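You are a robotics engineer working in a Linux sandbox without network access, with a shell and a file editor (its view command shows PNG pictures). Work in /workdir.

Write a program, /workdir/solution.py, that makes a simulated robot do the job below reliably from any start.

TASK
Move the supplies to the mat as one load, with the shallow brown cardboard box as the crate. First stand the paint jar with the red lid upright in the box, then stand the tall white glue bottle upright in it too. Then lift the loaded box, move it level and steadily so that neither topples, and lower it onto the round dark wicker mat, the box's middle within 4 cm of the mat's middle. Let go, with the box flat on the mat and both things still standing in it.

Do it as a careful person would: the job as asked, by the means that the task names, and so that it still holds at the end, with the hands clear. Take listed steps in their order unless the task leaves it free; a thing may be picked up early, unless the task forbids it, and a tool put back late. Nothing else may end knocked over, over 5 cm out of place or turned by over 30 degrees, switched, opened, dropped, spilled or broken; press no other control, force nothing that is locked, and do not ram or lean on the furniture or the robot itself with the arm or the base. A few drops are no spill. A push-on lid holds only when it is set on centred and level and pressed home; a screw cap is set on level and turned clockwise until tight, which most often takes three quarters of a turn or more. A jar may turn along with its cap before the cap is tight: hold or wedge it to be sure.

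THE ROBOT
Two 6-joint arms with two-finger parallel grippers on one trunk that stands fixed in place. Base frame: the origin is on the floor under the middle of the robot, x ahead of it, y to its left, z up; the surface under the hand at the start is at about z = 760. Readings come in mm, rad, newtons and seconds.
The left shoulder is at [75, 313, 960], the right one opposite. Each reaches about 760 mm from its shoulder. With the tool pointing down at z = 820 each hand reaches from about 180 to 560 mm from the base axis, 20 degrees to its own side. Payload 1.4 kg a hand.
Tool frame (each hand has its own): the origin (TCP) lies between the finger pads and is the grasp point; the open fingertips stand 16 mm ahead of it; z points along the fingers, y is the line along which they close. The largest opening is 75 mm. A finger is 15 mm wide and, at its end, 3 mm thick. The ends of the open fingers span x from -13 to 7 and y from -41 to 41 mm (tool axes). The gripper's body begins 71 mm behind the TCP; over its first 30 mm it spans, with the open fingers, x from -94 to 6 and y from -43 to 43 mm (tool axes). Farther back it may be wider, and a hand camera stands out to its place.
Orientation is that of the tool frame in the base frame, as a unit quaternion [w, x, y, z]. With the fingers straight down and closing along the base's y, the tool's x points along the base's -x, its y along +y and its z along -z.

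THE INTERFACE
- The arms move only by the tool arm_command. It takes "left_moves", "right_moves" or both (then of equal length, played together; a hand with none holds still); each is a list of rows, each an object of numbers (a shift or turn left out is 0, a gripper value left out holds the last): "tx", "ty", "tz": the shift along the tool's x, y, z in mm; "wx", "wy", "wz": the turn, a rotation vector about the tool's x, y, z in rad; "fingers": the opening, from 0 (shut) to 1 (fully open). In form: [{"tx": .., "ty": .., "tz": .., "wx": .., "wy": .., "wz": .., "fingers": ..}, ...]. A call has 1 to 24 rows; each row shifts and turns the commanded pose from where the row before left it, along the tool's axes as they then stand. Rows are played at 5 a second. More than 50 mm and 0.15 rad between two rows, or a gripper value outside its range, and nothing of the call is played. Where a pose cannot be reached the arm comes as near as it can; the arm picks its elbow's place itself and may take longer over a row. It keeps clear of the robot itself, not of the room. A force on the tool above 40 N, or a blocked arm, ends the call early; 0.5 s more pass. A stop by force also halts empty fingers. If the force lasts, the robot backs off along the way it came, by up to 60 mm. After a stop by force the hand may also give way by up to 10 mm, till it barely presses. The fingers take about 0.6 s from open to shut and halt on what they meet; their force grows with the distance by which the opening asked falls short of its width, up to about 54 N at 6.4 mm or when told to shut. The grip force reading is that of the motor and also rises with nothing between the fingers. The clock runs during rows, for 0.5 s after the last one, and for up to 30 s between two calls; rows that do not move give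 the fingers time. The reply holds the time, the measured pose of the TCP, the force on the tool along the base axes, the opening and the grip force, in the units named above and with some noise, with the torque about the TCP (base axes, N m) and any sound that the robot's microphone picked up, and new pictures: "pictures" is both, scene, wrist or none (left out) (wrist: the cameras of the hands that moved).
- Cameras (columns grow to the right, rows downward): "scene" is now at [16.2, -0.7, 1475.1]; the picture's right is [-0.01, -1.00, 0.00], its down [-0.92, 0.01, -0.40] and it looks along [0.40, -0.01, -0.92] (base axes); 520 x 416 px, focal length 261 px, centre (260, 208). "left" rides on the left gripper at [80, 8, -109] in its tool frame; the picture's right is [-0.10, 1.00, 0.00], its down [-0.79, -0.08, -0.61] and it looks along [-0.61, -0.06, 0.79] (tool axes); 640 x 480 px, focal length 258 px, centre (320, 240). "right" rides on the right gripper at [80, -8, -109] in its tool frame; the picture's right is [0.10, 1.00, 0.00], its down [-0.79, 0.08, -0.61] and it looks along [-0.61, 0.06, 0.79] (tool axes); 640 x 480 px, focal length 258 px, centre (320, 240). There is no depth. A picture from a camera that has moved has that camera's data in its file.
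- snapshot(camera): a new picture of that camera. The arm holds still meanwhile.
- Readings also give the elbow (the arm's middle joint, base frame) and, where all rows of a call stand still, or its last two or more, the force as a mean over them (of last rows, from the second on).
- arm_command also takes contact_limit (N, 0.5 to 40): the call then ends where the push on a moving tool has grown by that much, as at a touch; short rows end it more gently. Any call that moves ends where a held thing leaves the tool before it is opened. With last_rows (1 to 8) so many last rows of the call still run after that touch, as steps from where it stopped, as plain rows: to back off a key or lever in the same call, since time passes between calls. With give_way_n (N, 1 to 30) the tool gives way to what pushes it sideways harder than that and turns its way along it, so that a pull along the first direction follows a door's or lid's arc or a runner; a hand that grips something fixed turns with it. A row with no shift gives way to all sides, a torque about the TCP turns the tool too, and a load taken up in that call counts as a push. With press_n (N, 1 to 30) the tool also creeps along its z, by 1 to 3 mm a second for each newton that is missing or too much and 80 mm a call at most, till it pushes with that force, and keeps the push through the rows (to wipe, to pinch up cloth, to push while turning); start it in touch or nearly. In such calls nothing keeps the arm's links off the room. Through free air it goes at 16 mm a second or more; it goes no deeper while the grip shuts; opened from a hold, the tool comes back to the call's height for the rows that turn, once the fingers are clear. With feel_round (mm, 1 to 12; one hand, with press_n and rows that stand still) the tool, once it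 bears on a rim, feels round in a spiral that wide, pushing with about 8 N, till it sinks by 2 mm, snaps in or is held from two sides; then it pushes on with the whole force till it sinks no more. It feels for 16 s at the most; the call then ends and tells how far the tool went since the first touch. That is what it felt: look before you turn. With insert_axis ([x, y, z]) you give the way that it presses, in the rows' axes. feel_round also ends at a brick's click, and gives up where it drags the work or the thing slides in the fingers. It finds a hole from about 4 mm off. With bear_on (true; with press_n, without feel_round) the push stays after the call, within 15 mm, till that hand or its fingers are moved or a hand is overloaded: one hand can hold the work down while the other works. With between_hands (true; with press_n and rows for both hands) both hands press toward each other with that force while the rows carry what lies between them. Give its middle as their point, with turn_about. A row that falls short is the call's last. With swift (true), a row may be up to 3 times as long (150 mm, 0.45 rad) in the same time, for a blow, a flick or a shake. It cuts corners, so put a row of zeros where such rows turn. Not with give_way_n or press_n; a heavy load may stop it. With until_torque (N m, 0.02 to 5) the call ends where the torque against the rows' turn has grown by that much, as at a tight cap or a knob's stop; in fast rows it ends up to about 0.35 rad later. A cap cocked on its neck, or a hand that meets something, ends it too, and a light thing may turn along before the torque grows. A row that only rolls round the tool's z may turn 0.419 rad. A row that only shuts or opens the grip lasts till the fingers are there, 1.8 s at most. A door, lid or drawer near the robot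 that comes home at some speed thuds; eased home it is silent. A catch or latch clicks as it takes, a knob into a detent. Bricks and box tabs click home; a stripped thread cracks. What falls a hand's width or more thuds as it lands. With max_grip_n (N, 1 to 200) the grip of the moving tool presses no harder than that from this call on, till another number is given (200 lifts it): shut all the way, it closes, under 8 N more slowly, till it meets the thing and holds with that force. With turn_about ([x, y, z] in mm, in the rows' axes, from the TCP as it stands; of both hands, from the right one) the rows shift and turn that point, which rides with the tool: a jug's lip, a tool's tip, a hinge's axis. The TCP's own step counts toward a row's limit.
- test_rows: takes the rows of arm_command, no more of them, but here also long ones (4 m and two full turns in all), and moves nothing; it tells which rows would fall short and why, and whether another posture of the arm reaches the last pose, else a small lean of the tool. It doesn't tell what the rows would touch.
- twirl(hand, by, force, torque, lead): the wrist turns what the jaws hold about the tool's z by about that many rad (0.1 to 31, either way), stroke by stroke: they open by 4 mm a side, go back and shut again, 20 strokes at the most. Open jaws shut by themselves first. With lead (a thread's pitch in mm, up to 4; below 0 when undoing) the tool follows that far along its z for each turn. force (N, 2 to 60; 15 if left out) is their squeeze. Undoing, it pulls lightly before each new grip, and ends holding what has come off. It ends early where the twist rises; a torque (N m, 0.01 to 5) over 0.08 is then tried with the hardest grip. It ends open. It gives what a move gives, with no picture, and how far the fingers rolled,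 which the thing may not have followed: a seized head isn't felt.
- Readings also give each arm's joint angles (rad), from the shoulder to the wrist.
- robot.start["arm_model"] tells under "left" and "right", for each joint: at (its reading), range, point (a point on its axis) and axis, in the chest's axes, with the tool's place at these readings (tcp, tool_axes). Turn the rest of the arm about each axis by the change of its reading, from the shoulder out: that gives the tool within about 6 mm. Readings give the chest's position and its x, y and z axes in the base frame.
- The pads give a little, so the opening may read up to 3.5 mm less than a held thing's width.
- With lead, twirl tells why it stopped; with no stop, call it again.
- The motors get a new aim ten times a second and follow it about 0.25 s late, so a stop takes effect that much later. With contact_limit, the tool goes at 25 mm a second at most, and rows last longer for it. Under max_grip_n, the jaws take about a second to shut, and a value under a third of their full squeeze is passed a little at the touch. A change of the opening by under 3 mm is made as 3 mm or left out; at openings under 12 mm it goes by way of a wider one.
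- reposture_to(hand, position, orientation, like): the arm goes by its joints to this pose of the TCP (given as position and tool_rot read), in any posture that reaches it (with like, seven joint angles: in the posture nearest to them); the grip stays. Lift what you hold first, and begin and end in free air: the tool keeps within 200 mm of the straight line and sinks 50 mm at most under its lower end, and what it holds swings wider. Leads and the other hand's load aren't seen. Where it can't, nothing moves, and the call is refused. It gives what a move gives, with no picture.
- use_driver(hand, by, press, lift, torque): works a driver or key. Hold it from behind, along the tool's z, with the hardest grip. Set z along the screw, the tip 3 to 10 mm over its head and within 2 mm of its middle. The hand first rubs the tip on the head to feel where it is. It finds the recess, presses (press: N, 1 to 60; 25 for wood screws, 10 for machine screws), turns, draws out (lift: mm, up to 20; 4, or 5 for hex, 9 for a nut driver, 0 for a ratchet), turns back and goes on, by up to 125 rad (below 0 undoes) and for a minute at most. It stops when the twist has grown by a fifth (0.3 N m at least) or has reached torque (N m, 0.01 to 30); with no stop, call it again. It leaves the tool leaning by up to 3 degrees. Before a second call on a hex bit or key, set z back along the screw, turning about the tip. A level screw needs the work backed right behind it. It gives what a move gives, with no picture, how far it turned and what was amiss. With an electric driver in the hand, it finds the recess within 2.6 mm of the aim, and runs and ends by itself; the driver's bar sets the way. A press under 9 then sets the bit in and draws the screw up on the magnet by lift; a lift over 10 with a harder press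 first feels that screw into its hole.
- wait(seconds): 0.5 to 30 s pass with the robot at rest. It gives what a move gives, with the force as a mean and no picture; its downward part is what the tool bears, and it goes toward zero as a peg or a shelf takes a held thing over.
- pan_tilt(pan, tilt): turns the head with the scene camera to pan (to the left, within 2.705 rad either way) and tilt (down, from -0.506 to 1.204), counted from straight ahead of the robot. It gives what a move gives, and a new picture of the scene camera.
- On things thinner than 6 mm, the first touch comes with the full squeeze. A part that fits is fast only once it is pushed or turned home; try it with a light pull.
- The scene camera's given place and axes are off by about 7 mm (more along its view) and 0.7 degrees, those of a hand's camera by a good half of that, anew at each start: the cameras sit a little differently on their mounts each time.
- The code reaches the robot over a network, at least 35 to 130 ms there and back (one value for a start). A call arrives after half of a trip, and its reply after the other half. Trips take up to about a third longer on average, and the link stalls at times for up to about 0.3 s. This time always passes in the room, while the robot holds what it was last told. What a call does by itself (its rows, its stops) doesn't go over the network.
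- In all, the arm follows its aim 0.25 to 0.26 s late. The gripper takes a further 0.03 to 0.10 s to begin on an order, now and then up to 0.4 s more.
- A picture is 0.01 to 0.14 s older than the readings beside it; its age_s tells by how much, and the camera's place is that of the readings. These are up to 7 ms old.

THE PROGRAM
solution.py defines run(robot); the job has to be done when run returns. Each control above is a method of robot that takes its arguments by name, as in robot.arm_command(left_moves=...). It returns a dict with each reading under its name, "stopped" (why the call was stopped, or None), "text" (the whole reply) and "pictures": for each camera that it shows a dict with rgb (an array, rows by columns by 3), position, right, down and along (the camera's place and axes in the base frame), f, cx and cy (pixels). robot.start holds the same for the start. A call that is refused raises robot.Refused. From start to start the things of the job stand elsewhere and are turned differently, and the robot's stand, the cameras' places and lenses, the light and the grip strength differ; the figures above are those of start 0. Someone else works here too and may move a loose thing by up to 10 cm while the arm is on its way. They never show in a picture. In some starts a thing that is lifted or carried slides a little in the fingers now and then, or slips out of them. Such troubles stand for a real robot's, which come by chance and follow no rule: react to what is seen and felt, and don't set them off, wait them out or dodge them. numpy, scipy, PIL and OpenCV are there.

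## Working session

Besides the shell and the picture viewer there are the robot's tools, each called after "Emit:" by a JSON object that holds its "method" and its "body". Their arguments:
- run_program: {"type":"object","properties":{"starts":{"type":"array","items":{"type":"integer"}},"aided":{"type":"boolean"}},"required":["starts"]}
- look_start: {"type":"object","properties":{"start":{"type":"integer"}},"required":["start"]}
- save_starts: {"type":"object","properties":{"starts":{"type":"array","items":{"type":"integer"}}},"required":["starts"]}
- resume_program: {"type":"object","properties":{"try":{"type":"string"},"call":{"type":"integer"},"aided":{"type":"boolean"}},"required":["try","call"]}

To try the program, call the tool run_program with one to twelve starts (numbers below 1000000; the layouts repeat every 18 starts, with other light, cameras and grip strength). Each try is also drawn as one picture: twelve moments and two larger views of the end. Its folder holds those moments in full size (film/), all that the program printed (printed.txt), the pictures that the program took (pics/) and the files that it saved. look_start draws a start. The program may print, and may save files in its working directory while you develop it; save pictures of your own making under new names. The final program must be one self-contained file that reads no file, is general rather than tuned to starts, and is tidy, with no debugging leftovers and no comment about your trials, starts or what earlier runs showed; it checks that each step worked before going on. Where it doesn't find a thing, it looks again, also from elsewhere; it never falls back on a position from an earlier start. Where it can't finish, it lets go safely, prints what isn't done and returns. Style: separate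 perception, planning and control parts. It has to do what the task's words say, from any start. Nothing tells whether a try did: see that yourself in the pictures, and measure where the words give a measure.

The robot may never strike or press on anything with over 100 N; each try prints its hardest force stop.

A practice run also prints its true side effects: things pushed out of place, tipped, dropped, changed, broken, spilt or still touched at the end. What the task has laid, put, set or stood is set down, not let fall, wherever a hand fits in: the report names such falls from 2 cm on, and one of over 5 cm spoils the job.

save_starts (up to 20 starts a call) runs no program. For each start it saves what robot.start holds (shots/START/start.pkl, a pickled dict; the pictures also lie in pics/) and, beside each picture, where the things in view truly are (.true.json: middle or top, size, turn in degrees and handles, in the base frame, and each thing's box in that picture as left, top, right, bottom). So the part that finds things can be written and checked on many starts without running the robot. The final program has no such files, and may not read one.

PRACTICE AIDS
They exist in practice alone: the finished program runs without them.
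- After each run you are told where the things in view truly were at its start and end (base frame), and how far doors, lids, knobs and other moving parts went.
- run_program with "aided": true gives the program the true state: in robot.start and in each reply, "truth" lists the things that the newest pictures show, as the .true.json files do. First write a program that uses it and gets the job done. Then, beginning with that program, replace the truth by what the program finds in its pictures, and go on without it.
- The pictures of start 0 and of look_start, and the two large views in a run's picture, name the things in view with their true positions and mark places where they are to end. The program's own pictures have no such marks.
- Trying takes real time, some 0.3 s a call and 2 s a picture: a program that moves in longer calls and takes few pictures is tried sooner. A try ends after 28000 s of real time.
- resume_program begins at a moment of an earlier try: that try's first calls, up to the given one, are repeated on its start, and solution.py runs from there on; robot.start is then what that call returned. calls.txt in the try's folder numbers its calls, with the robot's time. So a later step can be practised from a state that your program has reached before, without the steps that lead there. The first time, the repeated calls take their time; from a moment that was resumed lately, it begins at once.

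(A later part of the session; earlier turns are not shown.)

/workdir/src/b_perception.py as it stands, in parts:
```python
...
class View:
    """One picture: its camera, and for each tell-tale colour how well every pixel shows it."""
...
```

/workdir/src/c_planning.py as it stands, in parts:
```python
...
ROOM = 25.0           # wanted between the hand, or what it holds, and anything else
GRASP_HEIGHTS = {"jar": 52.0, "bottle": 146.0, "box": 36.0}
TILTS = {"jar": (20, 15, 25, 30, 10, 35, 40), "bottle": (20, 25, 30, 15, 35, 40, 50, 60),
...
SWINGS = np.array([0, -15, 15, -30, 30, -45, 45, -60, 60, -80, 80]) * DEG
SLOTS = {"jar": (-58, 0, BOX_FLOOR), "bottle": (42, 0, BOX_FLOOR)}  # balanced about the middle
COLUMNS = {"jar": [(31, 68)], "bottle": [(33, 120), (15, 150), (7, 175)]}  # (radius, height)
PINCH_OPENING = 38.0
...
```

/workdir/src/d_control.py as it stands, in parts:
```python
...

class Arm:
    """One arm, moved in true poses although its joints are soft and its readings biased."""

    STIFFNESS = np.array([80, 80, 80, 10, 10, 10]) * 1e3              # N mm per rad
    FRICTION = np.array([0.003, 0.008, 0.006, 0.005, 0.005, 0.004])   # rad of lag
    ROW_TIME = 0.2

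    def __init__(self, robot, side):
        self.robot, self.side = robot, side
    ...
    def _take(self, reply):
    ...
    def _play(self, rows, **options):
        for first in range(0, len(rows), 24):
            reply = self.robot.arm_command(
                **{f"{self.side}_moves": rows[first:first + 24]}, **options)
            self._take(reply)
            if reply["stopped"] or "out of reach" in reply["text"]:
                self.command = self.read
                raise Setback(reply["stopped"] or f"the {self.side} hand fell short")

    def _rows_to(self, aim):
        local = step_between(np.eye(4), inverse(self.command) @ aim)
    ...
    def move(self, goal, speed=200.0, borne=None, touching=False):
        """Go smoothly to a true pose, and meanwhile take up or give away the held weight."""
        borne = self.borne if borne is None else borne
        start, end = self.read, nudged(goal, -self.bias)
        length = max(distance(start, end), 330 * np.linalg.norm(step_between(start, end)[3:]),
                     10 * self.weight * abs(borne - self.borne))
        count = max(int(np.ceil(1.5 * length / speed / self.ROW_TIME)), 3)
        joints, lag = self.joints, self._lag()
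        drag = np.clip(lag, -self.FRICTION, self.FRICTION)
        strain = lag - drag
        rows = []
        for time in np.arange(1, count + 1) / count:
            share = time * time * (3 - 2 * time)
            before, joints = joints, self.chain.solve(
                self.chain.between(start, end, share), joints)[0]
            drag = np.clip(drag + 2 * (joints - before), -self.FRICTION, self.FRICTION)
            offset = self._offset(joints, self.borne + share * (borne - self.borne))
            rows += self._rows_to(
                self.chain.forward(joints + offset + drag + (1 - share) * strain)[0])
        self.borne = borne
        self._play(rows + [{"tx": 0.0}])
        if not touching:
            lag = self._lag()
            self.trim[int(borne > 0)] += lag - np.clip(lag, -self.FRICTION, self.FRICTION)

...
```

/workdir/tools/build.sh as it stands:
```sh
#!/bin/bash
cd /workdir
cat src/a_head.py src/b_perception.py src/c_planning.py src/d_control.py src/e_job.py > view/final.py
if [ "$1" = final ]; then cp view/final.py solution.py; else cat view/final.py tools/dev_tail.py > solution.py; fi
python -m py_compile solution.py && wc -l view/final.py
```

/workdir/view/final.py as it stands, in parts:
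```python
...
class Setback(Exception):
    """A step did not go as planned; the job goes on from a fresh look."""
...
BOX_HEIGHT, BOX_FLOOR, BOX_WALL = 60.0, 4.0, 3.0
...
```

```bash
cd /workdir; python - <<'E'
import re
p='src/c_planning.py'; s=open(p).read()
s=s.replace('"bottle": 146.0','"bottle": 148.0')
s=s.replace('SLOTS = {"jar": (-58, 0, BOX_FLOOR), "bottle": (42, 0, BOX_FLOOR)}  # balanced about the middle','SLOTS = {"jar": (-60, -8, BOX_FLOOR), "bottle": (42, 14, BOX_FLOOR)}  # they balance each other')
s=s.replace('COLUMNS = {"jar": [(31, 68)], "bottle": [(33, 120), (15, 150), (7, 175)]}  # (radius, height)','COLUMNS = {"jar": [(31, 68)],  # (radius, height)\n           "bottle": [(33, 108), (26, 122), (15, 150), (7, 175)]}')
open(p,'w').write(s)
E
tools/build.sh; python tools/t_plan.py | cut -d'|' -f4 | tr '\n' ';'
```

```text
1048 view/final.py
 pinch -0 tilt 25 e 7.1 7.5 cl 17 0.1s; pinch -0 tilt 25 e 6.0 7.2 cl 17 0.1s; pinch -0 tilt 25 e 6.7 7.8 cl 17 0.1s; pinch -0 tilt 25 e 7.2 6.1 cl 17 0.1s; pinch -0 tilt 25 e 7.4 7.8 cl 17 0.1s; pinch -0 tilt 25 e 6.8 7.0 cl 17 0.2s; pinch -0 tilt 25 e 7.4 7.8 cl 17 0.2s; pinch -0 tilt 25 e 6.0 7.2 cl 17 0.2s; pinch -0 tilt 25 e 5.9 7.7 cl 17 0.2s; pinch -0 tilt 25 e 6.1 7.6 cl 17 0.2s; pinch -0 tilt 25 e 5.9 7.7 cl 17 0.1s; pinch -0 tilt 25 e 6.2 6.1 cl 17 0.1s; pinch -0 tilt 25 e 4.4 7.2 cl 17 0.1s; pinch -0 tilt 25 e 6.8 7.0 cl 17 0.3s; pinch -0 tilt 25 e 6.7 7.8 cl 17 0.1s; pinch -0 tilt 25 e 7.1 6.4 cl 17 0.1s; pinch -0 tilt 25 e 5.9 7.7 cl 17 0.1s; pinch -0 tilt 25 e 6.7 7.8 cl 17 0.1s;
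```

Emit:
{"method": "run_program", "body": {"starts": [2], "aided": true}}

```text
start 2: the program ran to its end; ended at 19 s after 8 calls; force stops 0; side effects: none; picture: runs/005_start2/film.png
truly, at the start (base frame, mm): barn red paint jar middle [381.0, 218.0, 794.0], turned -1.0 degrees; gift box top [440.0, 60.0, 764.0], turned 0.0 degrees; glue bottle middle [396.0, 374.0, 847.0], turned -125.0 degrees; gift box middle [440.0, 60.0, 790.0], turned 0.0 degrees; wicker mat middle [490.0, -250.0, 764.0], turned -90.0 degrees; blank plaque middle [635.0, 180.0, 766.0], turned -86.0 degrees; rough plaque middle [630.0, 380.0, 766.0], turned -95.0 degrees
truly, at the end (base frame, mm): barn red paint jar middle [381.0, 218.0, 794.0], turned -1.0 degrees; gift box top [440.0, 60.0, 764.0], turned 0.0 degrees; glue bottle middle [396.0, 374.0, 847.0], turned -125.0 degrees; gift box middle [440.0, 60.0, 790.0], turned 0.0 degrees; wicker mat middle [490.0, -250.0, 764.0], turned -90.0 degrees; blank plaque middle [635.0, 180.0, 766.0], turned -86.0 degrees
 try: _run(_Spy(robot))
         ~~~~^^^^^^^^^^^^^
  File "solution.py", line 1044, in run
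    job.carry() if steps[0] == "box" else job.stow(steps[0])
                                          ~~~~~~~~^^^^^^^^^^
  File "solution.py", line 963, in stow
    self.overlook(arm, name)
    ~~~~~~~~~~~~~^^^^^^^^^^^
  File "solution.py", line 898, in overlook
    self.look(arm, "box", rough=True)
    ~~~~~~~~~^^^^^^^^^^^^^^^^^^^^^^^^
  File "solution.py", line 1106, in _look2
    try: return _look(self, arm, *a, **k)
                ~~~~~^^^^^^^^^^^^^^^^^^^^
  File "solution.py", line 878, in look
    view = arm.view()
  File "solution.py", line 817, in view
    reply = self.robot.snapshot(camera=self.side)
  File "solution.py", line 1066, in call
    r = getattr(s._r, k)(**a); _note(r); s.t = r['time_s']; s.last = r
                                               ~^^^^^^^^^^
KeyError: 'time_s'
```

```bash
cd /workdir; python - <<'E'
p='src/d_control.py'; s=open(p).read()
s=s.replace('''        reply = self.robot.snapshot(camera=self.side)
        self._take(reply)
        view = View(reply["pictures"][self.side])
''','''        view = View(self._play([STILL], pictures="wrist")["pictures"][self.side])
''')
s=s.replace('''                raise Setback(reply["stopped"] or f"the {self.side} hand fell short")
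''','''                raise Setback(reply["stopped"] or f"the {self.side} hand fell short")
        return reply
''')
s=s.replace('{"tx": 0.0}','STILL')
s=s.replace('class Arm:','STILL = {"tx": 0.0}\n\n\nclass Arm:')
open(p,'w').write(s)
E
tools/build.sh; cat runs/005_start2/trace.txt
```

```text
1050 view/final.py
  1   1.4 l rise      to [ 353.  254. 1015.] err [-0.9  0.1  0.6] [-0.   0.   0.1] w 74.9/0 b0 
  2   5.1 l survey    to [ 200.  600. 1015.] err [-0.2  0.9 -1. ] [-0.1  0.2  0.1] w 74.9/0 b0 
  3   6.5 r rise      to [ 266.  -68. 1015.] err [-1.1 -0.8 -1.4] [-0.1 -0.  -0. ] w 74.9/0 b0 
  4  11.3 r survey    to [ 200. -580. 1015.] err [ 0.  -0.8  2.7] [ 0.1  0.2 -0.2] w 74.9/0 b0 
  5       see mat 68/68 [-18. -14.   0.]; box 55/56 [-19. -13.   0.]; jar 13/13 [-16. -13.   0.]; bottle 9/13 [-15. -14.   0.]
  6  14.4 l grip (75.0,) w 74.9/0 jar [381. 218.] y-1 t0 z760 | bottle [396. 374.] y-125 t0 z760 | box [440.  60.] y0 t0 z760
  7  18.9 l overlook  to [ 293.  126. 1015.] err [ 0.2 -1.6 -2.8] [0.2 0.7 0. ] w 74.9/0 b0 
            bias [0. 0. 0.] [0. 0. 0.]
PRINT  try: _run(_Spy(robot))
         ~~~~^^^^^^^^^^^^^
  File "solution.py", line 1044, in run
    job.carry() if steps[0] == "box" else job.stow(steps[0])
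                                          ~~~~~~~~^^^^^^^^^^
  File "solution.py", line 963, in stow
    self.overlook(arm, name)
    ~~~~~~~~~~~~~^^^^^^^^^^^
  File "solution.py", line 898, in overlook
    self.look(arm, "box", rough=True)
    ~~~~~~~~~^^^^^^^^^^^^^^^^^^^^^^^^
  File "solution.py", line 1106, in _look2
    try: return _look(self, arm, *a, **k)
                ~~~~~^^^^^^^^^^^^^^^^^^^^
  File "solution.py", line 878, in look
    view = arm.view()
  File "solution.py", line 817, in view
    reply = self.robot.snapshot(camera=self.side)
  File "solution.py", line 1066, in call
    r = getattr(s._r, k)(**a); _note(r); s.t = r['time_s']; s.last = r
                                               ~^^^^^^^^^^
KeyError: 'time_s'
```

Emit:
{"method": "run_program", "body": {"starts": [2], "aided": true}}

```text
start 2: the program ran to its end; ended at 174 s after 97 calls; force stops 0; side effects: none; picture: runs/006_start2/film.png
truly, at the start (base frame, mm): barn red paint jar middle [381.0, 218.0, 794.0], turned -1.0 degrees; gift box top [440.0, 60.0, 764.0], turned 0.0 degrees; glue bottle middle [396.0, 374.0, 847.0], turned -125.0 degrees; gift box middle [440.0, 60.0, 790.0], turned 0.0 degrees; wicker mat middle [490.0, -250.0, 764.0], turned -90.0 degrees; blank plaque middle [635.0, 180.0, 766.0], turned -86.0 degrees; rough plaque middle [630.0, 380.0, 766.0], turned -95.0 degrees
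truly, at the end (base frame, mm): barn red paint jar middle [418.0, -255.0, 806.0], turned -26.0 degrees; gift box top [479.0, -247.0, 772.0], turned 0.0 degrees; glue bottle middle [517.0, -234.0, 859.0], turned -169.0 degrees; gift box middle [479.0, -247.0, 798.0], turned 0.0 degrees; wicker mat middle [490.0, -250.0, 764.0], turned -90.0 degrees
truly, parts that move: loaded glue stick slides from 0 (shut) to 126 (open) mm: 0 at the start, 0 to 0 on the way, 0 at the end; glue gun trigger turns from 0 (shut) to 17 (open) degrees: -0 at the start, -0 to -0 on the way, -0 at the end
done
```

```bash
cd /workdir; grep -v bias runs/006_start2/trace.txt | cut -c1-210
```

```text
  1   1.4 l rise      to [ 353.  254. 1015.] err [-0.8  0.   0.5] [-0.   0.   0.1] w 74.9/0 b0 
  2   5.1 l survey    to [ 200.  600. 1015.] err [-0.6  0.8 -0.9] [-0.1  0.2  0.3] w 74.9/0 b0 
  3   6.5 r rise      to [ 266.  -68. 1015.] err [-1.2 -0.9 -2.2] [-0.1  0.1 -0. ] w 74.9/0 b0 
  4  11.3 r survey    to [ 200. -580. 1015.] err [ 0.9 -1.4  4.1] [-0.1 -0.   0.1] w 74.9/0 b0 
  5       see mat 68/68 [-18. -14.   0.]; box 54/55 [-16. -13.   0.]; jar 13/13 [-16. -13.   0.]; bottle 9/13 [-14. -13.   0.]
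  6  14.4 l grip (75.0,) w 74.9/0 jar [381. 218.] y-1 t0 z760 | bottle [396. 374.] y-125 t0 z760 | box [440.  60.] y0 t0 z760
  7  19.0 l overlook  to [ 294.  126. 1015.] err [ 1.  -0.8 -2.5] [0.3 0.3 0.1] w 74.9/0 b0 
  8       see mat 105/106 [-17. -15.   0.]; box 152/153 [-17. -15.   0.]; jar 41/41 [-16. -13.   0.]; bottle 37/45 [-13.  -9.   0.]
  9  21.6 l reach_for to [ 365.  205. 1015.] err [ 1.4 -0.7  0.7] [ 0.  -0.1  0.1] w 74.9/0 b0 
 10       see mat 71/83 [-18. -15.   0.]; box 158/163 [-16. -13.   0.]; jar 59/59 [-15. -11.   0.]; bottle 60/84 [-14. -11.   0.]
 11  25.1 l reach_for to [366. 207. 863.] err [ 0.9  0.5 -0.8] [-0.2 -0.2 -0. ] w 74.9/0 b0 
 12       see mat 23/34 [-19. -12.   0.]; box 162/167 [-15. -13.   0.]; jar 78/78 [-15. -12.   0.]
 13  28.1 l reach_for to [366. 206. 812.] err [ 1.   1.8 -0.5] [ 0.1  0.  -0.1] w 74.9/0 b0 
 14       see mat 16/30 [-20. -11.   0.]; box 109/115 [-14. -14.   0.]; jar 74/74 [-15. -13.   0.]
 15  30.7 l grip (0, 40) w 58.6/36 jar [382. 220.] y-1 t0 z760 | bottle [396. 374.] y-125 t0 z760 | box [440.  60.] y0 t0 z760
 16       see mat 19/36 [-21. -11.   0.]; box 117/122 [-14. -14.   0.]; jar 52/52 [-15. -14.  -1.] lean [-0.3  0.3]
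 17  32.8 l bring     to [368. 206. 826.] err [-0.4 -0.2 -1.2] [ 0.1  0.  -0.2] w 58.6/36 b1 jar [381. 220.] y-2 t0 z773
 18  34.8 l bring     to [367. 206. 902.] err [-0.1  0.3 -0.4] [-0.  0.  0.] w 58.6/35 b1 jar [381. 220.] y-2 t0 z849
 19       see mat 30/42 [-21.  -9.   0.]; box 136/144 [-14. -13.   0.]; jar 52/52 [-14. -13.  -1.] lean [-0.1 -0.1]; bottle 10/10 [-14. -13.   0.]
 20  37.5 l bring     to [377. 126. 902.] err [-0.2 -0.9  1.4] [-0.1 -0.2 -0. ] w 58.6/36 b1 jar [393. 142.] y-13 t1 z852
 21       see mat 42/78 [-18. -11.   0.]; box 139/147 [-18. -15.   0.]; jar 52/52 [-16. -14.  -2.] lean [-0.3 -0.2]
 22  40.5 l bring     to [366.  39. 902.] err [ 0.8  1.8 -0.2] [-0.  -0.   0.2] w 58.6/36 b1 jar [385.  57.] y-24 t1 z851
 23       see mat 66/79 [-18. -14.   0.]; box 144/151 [-16. -14.   0.]; jar 43/53 [-17. -13.   1.] lean [-1.5 -0.5]
 24  43.9 l bring     to [364.  39. 827.] err [ 0.3 -2.4  2.6] [ 0.  -0.  -0.6] w 58.6/35 b1 jar [382.  50.] y-26 t1 z775
 25  45.4 l bring     to [364.  39. 815.] err [-1.2  1.8  2.6] [-0.2  0.3 -0.1] w 58.6/36 b0 jar [379.  52.] y-26 t1 z764
 26  46.8 l release   to [363.  41. 811.] err [0.2 0.  5.9] [ 0.  -0.  -0.1] w 58.6/36 b0 jar [379.  52.] y-26 t1 z764
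 28  49.1 l grip (75.0,) w 74.6/0 jar [379.  52.] y-26 t0 z764 | bottle [396. 374.] y-125 t0 z760 | box [440.  60.] y0 t0 z760
 29  51.0 l release   to [363.  41. 877.] err [-1.   1.9 -4.1] [ 0.4  0.5 -0.1] w 74.6/0 b0 
 30  53.0 l rise      to [ 362.   43. 1015.] err [-1.2  0.4  4.6] [-0.6 -0.7 -0.1] w 74.6/0 b0 
 31  58.1 l survey    to [ 200.  600. 1015.] err [1.3 0.6 1. ] [-0.2  0.1 -0.5] w 74.6/0 b0 
 32       see mat 68/68 [-18. -14.   0.]; box 54/55 [-16. -12.   0.]; jar 12/13 [-15. -12.   0.]; bottle 9/13 [-14. -13.   0.]
 33  61.1 l grip (75.0,) w 74.6/0 jar [379.  52.] y-26 t0 z764 | bottle [396. 374.] y-125 t0 z760 | box [440.  60.] y0 t0 z760
 34  65.0 l overlook  to [ 303.  204. 1015.] err [ 0.1  0.4 -0.7] [ 0.1 -0.1  0.3] w 74.6/0 b0 
 35       see mat 71/74 [-18. -15.   0.]; box 166/171 [-16. -13.   0.]; jar 44/45 [-16. -13.   0.]; bottle 35/46 [-14. -11.   0.]
 36  68.0 l reach_for to [ 382.  363. 1015.] err [-1.6 -0.6 -2.4] [-0.2  0.3 -0.4] w 74.6/0 b0 
 37       see mat 4/4; box 88/92 [-16. -11.   0.]; bottle 40/55 [-14.  -9.   0.]
 38  70.2 l reach_for to [382. 365. 970.] err [0.7 0.4 0.1] [-0.   0.1  0. ] w 74.6/0 b0 
 39       see box 91/92 [-16. -11.   0.]; bottle 45/64 [-14.  -9.   0.]
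 40  73.3 l reach_for to [382. 365. 908.] err [1.2 1.2 0.4] [ 0.1 -0.1  0. ] w 74.6/0 b0 
 41       see box 82/84 [-16. -11.   0.]; bottle 61/80 [-14.  -9.   0.]
 42  76.7 l grip (0, 40) w 28.8/36 jar [379.  52.] y-26 t0 z764 | bottle [396. 375.] y-125 t1 z760 | box [440.  60.] y0 t0 z760
 43       see box 81/83 [-16. -11.   0.]; bottle 42/60 [-15.  -8.   0.] lean [-0.4  0.4]
 44  79.2 l bring     to [383. 366. 922.] err [-0.2  0.5 -2.7] [-0.1  0.3 -0.1] w 28.8/37 b1 bottle [395. 376.] y-125 t1 z771
 45  81.2 l bring     to [383. 366. 996.] err [-0.1  0.7  1.7] [ 0.4 -0.2  0. ] w 28.8/37 b1 bottle [395. 378.] y-125 t0 z850
 46       see box 86/87 [-16. -12.   0.]; bottle 40/60 [-14. -10.   2.] lean [-0.1 -0.3]
 47  85.0 l bring     to [456. 234. 996.] err [-0.8  0.9  2.6] [-0.  -0.5  0.1] w 28.8/37 b1 bottle [469. 252.] y-146 t1 z851
 48       see mat 27/38 [-18. -14.   0.]; box 121/122 [-18. -14.   0.]; jar 33/33 [-16. -12.   0.]; bottle 41/60 [-13. -13.  -2.] lean [-0.3 -0.7]
 49  89.1 l bring     to [467.  61. 996.] err [ 0.1 -0.9 -0.4] [ 0.1 -0.2 -0. ] w 28.8/36 b1 bottle [482.  80.] y-168 t2 z850
 50       see mat 91/117 [-18. -14.   0.]; box 101/103 [-17. -14.   0.]; jar 23/23 [-16. -13.   0.]; bottle 44/60 [-15. -14.   1.] lean [-1.1 -1.1]
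 51  92.5 l bring     to [466.  58. 920.] err [ 0.9 -0.3 -4.6] [ 0.4  0.4 -0.2] w 28.8/37 b1 bottle [480.  73.] y-168 t1 z768
 52  94.4 l bring     to [466.  58. 908.] err [-1.1  1.   2. ] [-0.   0.1 -0.2] w 28.8/37 b0 bottle [478.  73.] y-168 t0 z764
 53  95.8 l release   to [465.  59. 904.] err [0.3 0.6 5.4] [-0.2 -0.1  0.1] w 28.8/36 b0 bottle [478.  73.] y-168 t0 z764
 55  98.3 l grip (75.0,) w 74.9/0 jar [379.  52.] y-26 t0 z764 | bottle [478.  73.] y-168 t0 z764 | box [440.  60.] y0 t0 z760
 56 100.3 l release   to [465.  61. 970.] err [-0.6  0.1 -1.5] [ 0.  -0.  -0.1] w 74.9/0 b0 
 57 101.6 l rise      to [ 464.   61. 1015.] err [-1.2  0.5 -4.6] [ 0.5  0.8 -0. ] w 74.9/0 b0 
 58 107.0 l survey    to [ 200.  600. 1015.] err [0.3 0.3 0. ] [-0.2  0.3 -0.5] w 74.9/0 b0 
 59       see mat 68/68 [-18. -13.   0.]; box 51/55 [-15. -11.   0.]; jar 13/13 [-14. -10.   0.]
 60       see* mat 71/72 [-16. -16.   0.]; box 52/52 [-13. -13.   0.]; jar 13/13 [-11. -13.   0.]; bottle 8/12 [ -9. -12.   0.] FIRST {'mat': (71, 72), 'box': (52, 52), 'jar': (13, 13), 'bottle': (5, 12)}
 61 111.9 r grip (75.0,) w 74.9/0 jar [379.  52.] y-26 t0 z764 | bottle [478.  73.] y-168 t0 z764 | box [440.  60.] y0 t0 z760
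 62 116.5 r overlook  to [ 351. -110. 1015.] err [ 0.2 -1.7 -2. ] [-0.2 -0.  -0.2] w 74.9/0 b0 
 63       see mat 142/146 [-17. -13.   0.]; box 147/147 [-11. -13.   0.]; jar 53/53 [-11. -13.   0.]; bottle 30/38 [ -9. -13.   0.]
 64 118.7 r grip (38.0,) w 37.9/0 jar [379.  52.] y-26 t0 z764 | bottle [478.  73.] y-168 t0 z764 | box [440.  60.] y0 t0 z760
 65 120.4 r reach_for to [ 426.  -37. 1015.] err [0.4 1.6 1.3] [ 0.3 -0.3  0.3] w 37.9/0 b0 
 66       see mat 104/108 [-17. -14.   0.]; box 99/101 [-10. -11.   0.]; jar 4/4; bottle 39/51 [ -9. -13.   0.]
 67 124.2 r reach_for to [426. -34. 855.] err [0.8 0.8 2.6] [-0.2  0.  -0. ] w 37.9/0 b0 
 68       see mat 117/119 [-17. -13.   0.]; box 106/109 [ -9. -12.   0.]; jar 95/95 [-14. -14.   0.]; bottle 16/21 [ -7. -11.   0.]
 69 127.4 r reach_for to [427. -36. 796.] err [-2.2 -1.  -3.2] [-0.6  0.1 -0.2] w 37.9/0 b0 
 70       see mat 118/118 [-17. -13.   0.]; box 79/81 [ -9. -14.   0.]; jar 99/103 [-14. -15.   0.]
 71 129.5 r reach_for to [427. -37. 796.] err [-3.3 -2.6 -8.1] [-0.4  1.1 -0. ] w 37.9/0 b0 
 72       see mat 118/118 [-17. -13.   0.]; box 81/82 [ -9. -14.   0.]; jar 90/93 [-15. -16.   0.]
 73 131.7 r reach_for to [427. -37. 796.] err [-0.3  1.  -0.5] [0.3 0.  0.3] w 37.9/0 b0 
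 74       see mat 114/115 [-17. -13.   0.]; box 85/91 [-10. -14.   0.]; jar 97/98 [-14. -16.   0.]; bottle 0/3
 75 133.9 r grip (0, 200) w 2.4/52 jar [379.  52.] y-26 t0 z764 | bottle [478.  74.] y-168 t0 z764 | box [440.  60.] y0 t0 z760
 76       see mat 147/147 [-17. -13.   0.]; box 53/54 [-10. -13.   0.] lean [-0.  -0.1]; jar 94/97 [-13. -14.   0.] lean [-0.1 -0.8]; bottle 0/2 lean [-0.1 -0.1]
 77 137.7 r bring     to [428. -37. 805.] err [ 1.1  1.2 -0.3] [ 0.4 -0.5 -0. ] w 2.4/52 b1 box [441.  60.] y0 t1 z765
 78 139.0 r bring     to [428. -37. 825.] err [ 2.2  1.8 -0.3] [ 0.6 -0.5  0. ] w 2.4/52 b1 box [443.  61.] y0 t1 z784
 79       see mat 132/135 [-17. -13.   0.]; box 54/55 [-11. -14.   2.] lean [-0.1 -0.4]; jar 93/96 [-13. -13.   2.] lean [-0.7 -0.5]; bottle 0/2 lean [-0.4 -0.3]
 80 143.0 r bring     to [ 439. -114.  826.] err [-0.3  0.8  1.8] [ 0.5 -0.1 -0.2] w 2.4/52 b1 box [449. -12.] y0 t0 z792
 81       see mat 68/68 [-16. -13.   0.]; box 53/53 [ -9. -17.  -0.] lean [ 0.2 -0.8]; jar 91/96 [-11. -15.  -2.] lean [-0.4 -1. ]; bottle 0/2 lean [ 0.1 -0.7]
 82 147.0 r bring     to [ 450. -192.  825.] err [0.5 0.7 1.7] [ 0.2 -0.3  0. ] w 2.4/52 b1 box [461. -88.] y0 t0 z793
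 83       see mat 68/68 [-16. -14.   0.]; box 52/53 [-10. -18.  -4.] lean [ 0.4 -0.6]; jar 92/96 [-11. -17.  -5.] lean [-0.6 -0.9]; bottle 0/2 lean [ 0.1 -0.5]
 84 151.2 r bring     to [ 461. -269.  826.] err [-0.5 -0.6  2. ] [ 0.3 -0.   0.4] w 2.4/52 b1 box [ 471. -165.] y0 t1 z796
 85       see mat 72/75 [-16. -15.   0.]; box 53/53 [-10. -20.  -6.] lean [ 0.3 -0.9]; jar 92/96 [-11. -19.  -8.] lean [-1.  -1.2]; bottle 0/2 lean [-0.1 -0.7]
 86 155.3 r bring     to [ 472. -348.  826.] err [-0.8 -1.4  5.1] [ 0.1 -0.5  0.3] w 2.4/52 b1 box [ 483. -242.] y0 t1 z802
 87       see mat 82/82 [-15. -16.   0.]; box 53/54 [-11. -21.  -8.] lean [-0.5 -0.6]; jar 91/96 [-11. -20. -10.] lean [-1.9 -1.1]; bottle 0/2 lean [-0.9 -0.5]
 88 157.5 r bring     to [ 473. -348.  814.] err [-0.6  1.6 -0.5] [ 0.5 -0.1  0.4] w 2.4/52 b1 box [ 484. -242.] y0 t1 z786
 89 160.5 r bring     to [ 473. -348.  802.] err [-6.6 -1.9 -4.9] [-1.   0.6 -0.1] w 2.4/52 b0 box [ 479. -247.] y-1 t1 z768
 90 161.8 r release   to [ 466. -350.  791.] err [ 1.  -0.6  2.6] [-0.1 -0.6  0. ] w 2.4/52 b0 box [ 480. -247.] y0 t0 z768
 91 163.2 r release   to [ 467. -350.  788.] err [0.  0.  5.7] [ 0.  -0.4  0. ] w 2.4/53 b0 box [ 480. -247.] y0 t0 z768
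 93 165.5 r grip (38.0,) w 38.4/0 jar [ 418. -255.] y-26 t0 z772 | bottle [ 517. -234.] y-169 t0 z772 | box [ 479. -247.] y0 t0 z768
 94 167.4 r release   to [ 464. -351.  853.] err [-3.   0.1 -1.1] [ 0.  -0.  -0.1] w 38.4/0 b0 
 95 169.6 r rise      to [ 461. -351. 1015.] err [0.2 1.  5.9] [-0.  -0.7  0.3] w 38.4/0 b0 
 96 173.2 r survey    to [ 200. -580. 1015.] err [-1.5 -2.1  4.2] [-0.6 -0.2 -0.3] w 38.4/0 b0 
 97       see mat 54/56 [-18. -11.   0.]; box 52/52 [-16. -12.   0.]; jar 13/13 [-16.  -9.   0.]; bottle 10/12 [-17.  -9.   0.]
PRINT done
```

View /workdir/runs/006_start2/film.png

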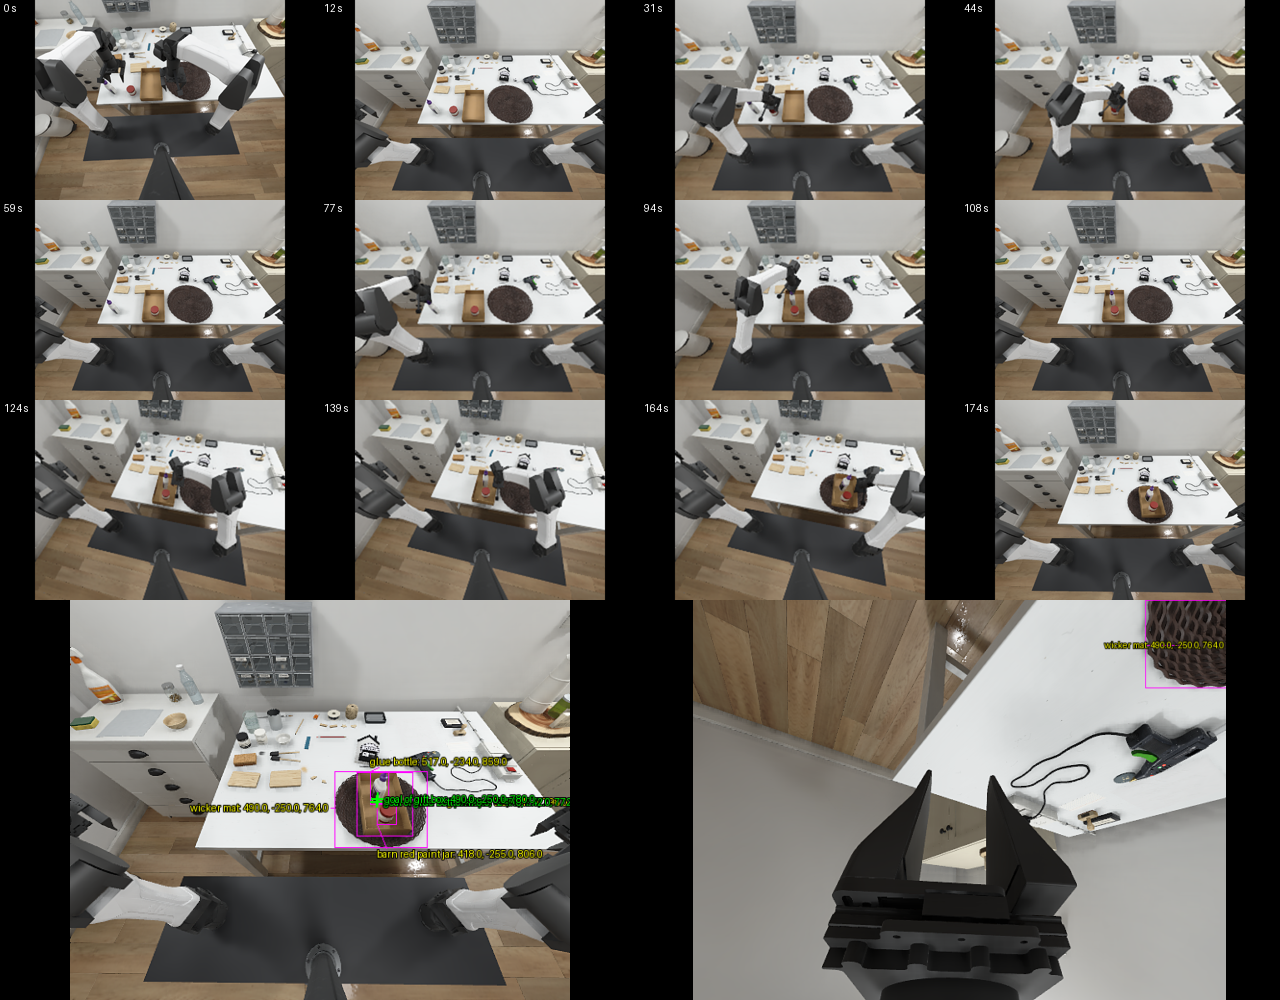

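```bash
cd /workdir; grep -A1 see runs/006_start2/trace.txt | grep -v '^--' | cut -c1-60 | paste - - | awk '{print $1, substr($0, index($0,"bias"))}' | grep bias | head -50
```

```text
8 bias [-14.6  -2.9   1.6] [ 3.2  1.1 -0.4]
10 bias [-15.9  -6.6  -2.3] [ 2.   2.1 -0.6]
12 bias [-15.7  -8.3  -2.9] [ 2.2  1.7 -0.6]
14 bias [-15.5  -8.8  -2.5] [ 2.2  1.9 -0.5]
16 bias [-15.5  -9.3  -3.3] [ 2.   2.  -0.4]
19 bias [-15.4  -8.5  -4.5] [ 2.   2.1 -0.5]
21 bias [-15.6  -5.6  -4.6] [ 2.3  2.2 -0.8]
23 bias [-15.2  -1.9  -1.5] [ 3.1  1.  -0.4]
35 bias [-16.2  -5.   -2. ] [ 2.3  1.7 -0.5]
37 bias [-17.1 -12.1  -2.6] [ 0.8  2.1 -1.1]
39 bias [-16.7 -12.4  -3.5] [ 0.5  2.2 -1.1]
41 bias [-16.2 -12.6  -3.6] [ 0.4  2.3 -1. ]
43 bias [-16.3 -12.4  -3. ] [ 0.5  2.4 -1. ]
46 bias [-16.5 -11.5  -2.6] [ 0.6  2.4 -0.9]
48 bias [-14.9  -9.4  -5.4] [ 1.4  2.5 -0.6]
50 bias [-14.7  -5.7  -3.4] [ 2.5  1.8 -0.6]
bias bias [-12.4 -22.9  -2.8] [-4.4  1.8  1.2]	 66       see mat 104/108 [-17. -14.   0.]; box 99/101 [-10.
bias bias [-12.4 -26.4  -1.7] [-4.5  1.8  1. ]	 68       see mat 117/119 [-17. -13.   0.]; box 106/109 [ -9
bias bias [-11.5 -26.3  -6.9] [-4.7  0.8  0.7]	 70       see mat 118/118 [-17. -13.   0.]; box 79/81 [ -9. 
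bias bias [-10.4 -23.6  -7. ] [-5.   1.2  1. ]	 72       see mat 118/118 [-17. -13.   0.]; box 81/82 [ -9. 
bias bias [-11.2 -23.5  -8.1] [-5.2  1.5  0.8]	 74       see mat 114/115 [-17. -13.   0.]; box 85/91 [-10. 
bias bias [-10.3 -23.9  -8.7] [-5.1  1.4  0.8]	 76       see mat 147/147 [-17. -13.   0.]; box 53/54 [-10. 
bias bias [-10.3 -24.   -8.4] [-5.   1.3  0.7]	 79       see mat 132/135 [-17. -13.   0.]; box 54/55 [-11. 
bias bias [-10.8 -25.   -9.2] [-5.3  1.5  0.6]	 81       see mat 68/68 [-16. -13.   0.]; box 53/53 [ -9. -1
bias bias [-11.7 -24.2 -10.8] [-5.   2.   0.6]	 83       see mat 68/68 [-16. -14.   0.]; box 52/53 [-10. -1
bias bias [-12.4 -23.1 -12.6] [-4.5  2.4  0.7]	 85       see mat 72/75 [-16. -15.   0.]; box 53/53 [-10. -2
bias bias [-13.  -21.4 -14.5] [-4.   2.7  0.9]	 87       see mat 82/82 [-15. -16.   0.]; box 53/54 [-11. -2
bias bias [-13.5 -18.6 -15.6] [-3.5  2.7  1.2]	 97       see mat 54/56 [-18. -11.   0.]; box 52/52 [-16. -1
```

Emit:
{"method": "run_program", "body": {"starts": [0,1,3,4,5,6], "aided": true}}

```text
start 0: the program ran to its end; ended at 190 s after 108 calls; force stops 0; side effects: none; picture: runs/007_start0/film.png
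truly, at the start (base frame, mm): barn red paint jar middle [479.0, 198.0, 794.0], turned 74.0 degrees; gift box top [401.0, 32.0, 764.0], turned -11.0 degrees; glue bottle middle [472.0, 367.0, 847.0], turned 152.0 degrees; gift box middle [401.0, 32.0, 790.0], turned -11.0 degrees; wicker mat middle [490.0, -300.0, 764.0], turned -90.0 degrees; wood offcut middle [619.0, -59.0, 764.0], turned -105.0 degrees; wood offcut middle [645.0, -7.0, 764.0], turned -50.0 degrees; blank plaque middle [635.0, 130.0, 766.0], turned -86.0 degrees
truly, at the end (base frame, mm): barn red paint jar middle [430.0, -294.0, 806.0], turned 41.0 degrees; gift box top [494.0, -301.0, 772.0], turned -11.0 degrees; glue bottle middle [535.0, -296.0, 859.0], turned 108.0 degrees; gift box middle [494.0, -301.0, 798.0], turned -11.0 degrees; wicker mat middle [490.0, -300.0, 764.0], turned -90.0 degrees
truly, parts that move: loaded glue stick slides from 0 (shut) to 126 (open) mm: 0 at the start, 0 to 0 on the way, 0 at the end; glue gun trigger turns from 0 (shut) to 17 (open) degrees: -0 at the start, -0 to -0 on the way, -0 at the end
done

start 1: the program ran to its end; ended at 191 s after 109 calls; force stops 0; side effects: none; picture: runs/007_start1/film.png
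truly, at the start (base frame, mm): barn red paint jar middle [502.0, 238.0, 794.0], turned 70.0 degrees; gift box top [490.0, 60.0, 764.0], turned 0.0 degrees; glue bottle middle [375.0, 310.0, 847.0], turned -82.0 degrees; gift box middle [490.0, 60.0, 790.0], turned 0.0 degrees; wicker mat middle [540.0, -250.0, 764.0], turned -90.0 degrees; blank plaque middle [685.0, 180.0, 766.0], turned -86.0 degrees; rough plaque middle [680.0, 380.0, 766.0], turned -95.0 degrees
truly, at the end (base frame, mm): barn red paint jar middle [471.0, -253.0, 806.0], turned 28.0 degrees; gift box top [533.0, -246.0, 772.0], turned 0.0 degrees; glue bottle middle [569.0, -233.0, 859.0], turned -109.0 degrees; gift box middle [533.0, -246.0, 798.0], turned 0.0 degrees; wicker mat middle [540.0, -250.0, 764.0], turned -90.0 degrees
truly, parts that move: loaded glue stick slides from 0 (shut) to 126 (open) mm: 0 at the start, 0 to 0 on the way, 0 at the end; glue gun trigger turns from 0 (shut) to 17 (open) degrees: -0 at the start, -0 to -0 on the way, -0 at the end
done

start 3: the program ran to its end; ended at 180 s after 101 calls; force stops 0; side effects: none; picture: runs/007_start3/film.png
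truly, at the start (base frame, mm): barn red paint jar middle [339.0, 217.0, 794.0], turned 11.0 degrees; gift box top [390.0, 60.0, 764.0], turned 0.0 degrees; glue bottle middle [411.0, 412.0, 847.0], turned -71.0 degrees; gift box middle [390.0, 60.0, 790.0], turned 0.0 degrees; wicker mat middle [440.0, -250.0, 764.0], turned -90.0 degrees; blank plaque middle [585.0, 180.0, 766.0], turned -86.0 degrees; rough plaque middle [580.0, 380.0, 766.0], turned -95.0 degrees
truly, at the end (base frame, mm): barn red paint jar middle [379.0, -253.0, 806.0], turned -16.0 degrees; gift box top [440.0, -247.0, 772.0], turned 1.0 degrees; glue bottle middle [478.0, -231.0, 859.0], turned -121.0 degrees; gift box middle [440.0, -247.0, 798.0], turned 1.0 degrees; wicker mat middle [440.0, -250.0, 764.0], turned -90.0 degrees
truly, parts that move: loaded glue stick slides from 0 (shut) to 126 (open) mm: 0 at the start, 0 to 0 on the way, 0 at the end; glue gun trigger turns from 0 (shut) to 17 (open) degrees: -0 at the start, -0 to -0 on the way, -0 at the end
done

start 4: the program ran to its end; ended at 186 s after 104 calls; force stops 0; side effects: none; picture: runs/007_start4/film.png
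truly, at the start (base frame, mm): barn red paint jar middle [316.0, 252.0, 794.0], turned 10.0 degrees; gift box top [440.0, 10.0, 764.0], turned 0.0 degrees; glue bottle middle [452.0, 352.0, 847.0], turned 114.0 degrees; gift box middle [440.0, 10.0, 790.0], turned 0.0 degrees; wicker mat middle [490.0, -300.0, 764.0], turned -90.0 degrees; blank plaque middle [635.0, 130.0, 766.0], turned -86.0 degrees
truly, at the end (base frame, mm): barn red paint jar middle [424.0, -307.0, 806.0], turned -19.0 degrees; gift box top [486.0, -301.0, 772.0], turned 0.0 degrees; glue bottle middle [522.0, -285.0, 859.0], turned 73.0 degrees; gift box middle [486.0, -301.0, 798.0], turned 0.0 degrees; wicker mat middle [490.0, -300.0, 764.0], turned -90.0 degrees
truly, parts that move: loaded glue stick slides from 0 (shut) to 126 (open) mm: 0 at the start, 0 to 0 on the way, 0 at the end; glue gun trigger turns from 0 (shut) to 17 (open) degrees: -0 at the start, -0 to -0 on the way, -0 at the end
done

start 5: the program ran to its end; ended at 238 s after 127 calls; force stops 0; side effects: none; picture: runs/007_start5/film.png
truly, at the start (base frame, mm): barn red paint jar middle [399.0, 185.0, 794.0], turned 125.0 degrees; gift box top [490.0, 10.0, 764.0], turned 0.0 degrees; glue bottle middle [452.0, 303.0, 847.0], turned -68.0 degrees; gift box middle [490.0, 10.0, 790.0], turned 0.0 degrees; wicker mat middle [540.0, -300.0, 764.0], turned -90.0 degrees; blank plaque middle [685.0, 130.0, 766.0], turned -86.0 degrees; rough plaque middle [680.0, 330.0, 766.0], turned -95.0 degrees
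truly, at the end (base frame, mm): barn red paint jar middle [477.0, -303.0, 806.0], turned 105.0 degrees; gift box top [536.0, -298.0, 772.0], turned 0.0 degrees; glue bottle middle [576.0, -283.0, 859.0], turned -96.0 degrees; gift box middle [536.0, -298.0, 798.0], turned 0.0 degrees; wicker mat middle [540.0, -300.0, 764.0], turned -90.0 degrees
truly, parts that move: loaded glue stick slides from 0 (shut) to 126 (open) mm: 0 at the start, 0 to 0 on the way, 0 at the end; glue gun trigger turns from 0 (shut) to 17 (open) degrees: -0 at the start, -0 to -0 on the way, -0 at the end
setback: stopped in row 6 (left hand): the held thing left the tool; the commanded pose is now the measured one
done

start 6: the program ran to its end; ended at 241 s after 136 calls; force stops 0; side effects: none; picture: runs/007_start6/film.png
truly, at the start (base frame, mm): barn red paint jar middle [412.0, 222.0, 794.0], turned 65.0 degrees; gift box top [440.0, 10.0, 764.0], turned 0.0 degrees; glue bottle middle [506.0, 174.0, 847.0], turned 40.0 degrees; gift box middle [440.0, 10.0, 790.0], turned 0.0 degrees; wicker mat middle [490.0, -300.0, 764.0], turned -90.0 degrees; blank plaque middle [635.0, 130.0, 766.0], turned -86.0 degrees; rough plaque middle [630.0, 330.0, 766.0], turned -95.0 degrees
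truly, at the end (base frame, mm): barn red paint jar middle [431.0, -312.0, 806.0], turned 55.0 degrees; gift box top [488.0, -301.0, 772.0], turned 0.0 degrees; glue bottle middle [525.0, -289.0, 859.0], turned 23.0 degrees; gift box middle [488.0, -301.0, 798.0], turned 0.0 degrees; wicker mat middle [490.0, -300.0, 764.0], turned -90.0 degrees
truly, parts that move: loaded glue stick slides from 0 (shut) to 126 (open) mm: 0 at the start, 0 to 0 on the way, 0 at the end; glue gun trigger turns from 0 (shut) to 17 (open) degrees: -0 at the start, -0 to -0 on the way, -0 at the end
setback: stopped in row 5 (left hand): the held thing left the tool; the commanded pose is now the measured one
done
```

```bash
cd /workdir; for s in 5 6; do echo == $s; grep -v bias runs/007_start$s/trace.txt | grep -B7 -A12 STOPPED | cut -c1-190; done
```

```text
== 5
 42       see mat 3/3; box 99/102 [ 7. -0.  0.]; bottle 64/79 [8. 1. 0.]
 43  83.1 l reach_for to [460. 304. 908.] err [-0.7  0.6 -2.6] [0.4 0.2 0.1] w 74.6/0 b0 
 44       see mat 3/3; box 99/102 [ 7. -0.  0.]; bottle 64/79 [8. 1. 0.]
 45  85.5 l reach_for to [460. 304. 908.] err [0.9 0.3 0.4] [ 0.1 -0.2 -0. ] w 74.6/0 b0 
 46       see mat 3/3; box 100/103 [ 7. -0.  0.]; bottle 67/81 [7. 1. 0.]
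 47  89.3 l grip (0, 40) w 28.8/36 jar [431.   5.] y105 t0 z764 | bottle [452. 302.] y-67 t0 z760 | box [490.  10.] y0 t0 z760
 48       see mat 3/4; box 102/105 [ 7. -1.  0.]; bottle 48/63 [ 8.  2. -0.] lean [-0.1 -0.7]
   STOPPED stopped in row 6 (left hand): the held thing left the tool; the commanded pose is now the measured one
 49  92.9 l bring     to [461. 305. 924.] err [ 8.8 -0.6 11.2] [-0.2 -2.5  0.2] w 0.0/32 b1 bottle [445. 301.] y-65 t0 z760
PRINT setback: stopped in row 6 (left hand): the held thing left the tool; the commanded pose is now the measured one
 50  95.2 l release   to [470. 305. 929.] err [ 1.  -0.5  1.8] [-0.  -0.3  0.1] w 0.0/32 b0 bottle [445. 301.] y-65 t0 z760
 51  96.6 l release   to [471. 304. 925.] err [1.  0.5 2.7] [ 0.   0.1 -0.1] w 0.0/32 b0 bottle [445. 301.] y-65 t0 z760
 52  98.1 l release   to [472. 305. 921.] err [1.2 0.1 2.4] [ 0.  -0.1  0. ] w 0.0/32 b0 bottle [445. 301.] y-65 t0 z760
 53  99.6 l release   to [473. 305. 918.] err [1.8 0.3 3.7] [-0.  -0.4  0.1] w 0.0/32 b0 bottle [445. 301.] y-65 t0 z760
 54 101.0 l release   to [475. 305. 915.] err [1.6 0.  4. ] [-0.  -0.4  0. ] w 0.0/32 b0 bottle [445. 301.] y-65 t0 z760
 55 102.5 l release   to [476. 305. 913.] err [ 1.8 -0.3  4.1] [ 0.  -0.3  0. ] w 0.0/32 b0 bottle [445. 301.] y-65 t0 z760
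 57 105.2 l grip (75.0,) w 74.9/0 jar [431.   5.] y105 t0 z764 | bottle [445. 301.] y-65 t0 z760 | box [490.  10.] y0 t0 z760
 58 107.3 l release   to [478. 306. 978.] err [ 0.5  1.4 -0.1] [0.1 0.1 0.1] w 74.9/0 b0 
 59 108.7 l rise      to [ 479.  307. 1015.] err [ 0.1  0.4 -0.2] [0. 0. 0.] w 74.9/0 b0 
 60 112.8 l survey    to [ 200.  600. 1015.] err [-0.6  0.5  3.2] [ 0.1 -0.2 -0. ] w 74.9/0 b0 
== 6
 15  31.5 l reach_for to [402. 223. 863.] err [0.  0.5 0.4] [ 0.1 -0.3 -0.1] w 75.0/0 b0 
 16       see mat 21/33 [-6.  9.  0.]; box 118/121 [-7. -0.  0.]; jar 79/79 [-10.   1.   0.]; bottle 7/8 [-4.  2.  0.]
 17  34.6 l reach_for to [402. 223. 812.] err [-0.3 -0.7  0.7] [ 0.1 -0.2  0.1] w 75.0/0 b0 
 18       see mat 10/14 [-7. 10.  0.]; box 89/94 [-7. -0.  0.]; jar 79/79 [-10.   1.   0.]
 19  37.1 l grip (0, 40) w 58.5/39 jar [412. 222.] y65 t0 z760 | bottle [506. 174.] y40 t0 z760 | box [440.  10.] y0 t0 z760
 20       see mat 11/12 [-7. 10.  0.]; box 97/102 [-7.  0.  0.]; jar 53/53 [-9. -1. -2.] lean [-0.7  0.2]
 21  39.4 l bring     to [404. 221. 826.] err [-1.8 -0.8 -1.8] [-0.2  0.4  0.4] w 58.5/39 b1 jar [410. 221.] y65 t1 z771
   STOPPED stopped in row 5 (left hand): the held thing left the tool; the commanded pose is now the measured one
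 22  41.4 l bring     to [402. 220. 903.] err [ 5.1 -0.4 -3.5] [-0.3 -1.1  0.1] w 18.1/0 b1 jar [415. 235.] y69 t0 z760
PRINT setback: stopped in row 5 (left hand): the held thing left the tool; the commanded pose is now the measured one
 23  43.4 l release   to [407. 220. 893.] err [-0.8 -0.9 -0.2] [ 0.   0.1 -0.2] w 0.0/3 b0 jar [415. 235.] y69 t0 z760
 24  44.8 l release   to [406. 219. 887.] err [-0.8  0.   0.7] [0. 0. 0.] w 0.0/3 b0 jar [415. 235.] y69 t0 z760
 25  46.2 l release   to [405. 219. 882.] err [-1.3 -0.7  0.7] [ 0.  -0.  -0.1] w 0.0/3 b0 jar [415. 235.] y69 t0 z760
 26  47.6 l release   to [404. 218. 877.] err [-1.7  0.5  0.9] [0.  0.4 0. ] w 0.0/2 b0 jar [415. 235.] y69 t0 z760
 27  49.0 l release   to [402. 218. 871.] err [-0.9  0.3  0.9] [0. 0. 0.] w 0.0/2 b0 jar [415. 235.] y69 t0 z760
 28  50.5 l release   to [402. 219. 866.] err [-0.8  0.1  1.2] [0. 0. 0.] w 0.0/2 b0 jar [415. 235.] y69 t0 z760
 29  52.2 l release   to [401. 219. 862.] err [-1.5 -0.1  0.5] [ 0.   0.1 -0. ] w 0.0/2 b0 jar [415. 235.] y69 t0 z760
 30  53.6 l release   to [399. 219. 856.] err [-1.9  0.3  0. ] [ 0.2  0.5 -0.1] w 0.0/3 b0 jar [415. 235.] y69 t0 z760
 32  56.4 l grip (75.0,) w 74.8/0 jar [415. 235.] y69 t0 z760 | bottle [506. 174.] y40 t0 z760 | box [440.  10.] y0 t0 z760
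 33  58.4 l release   to [396. 218. 916.] err [-1.4 -0.4 -2.2] [ 0.1  0.5 -0.1] w 74.8/0 b0 
```

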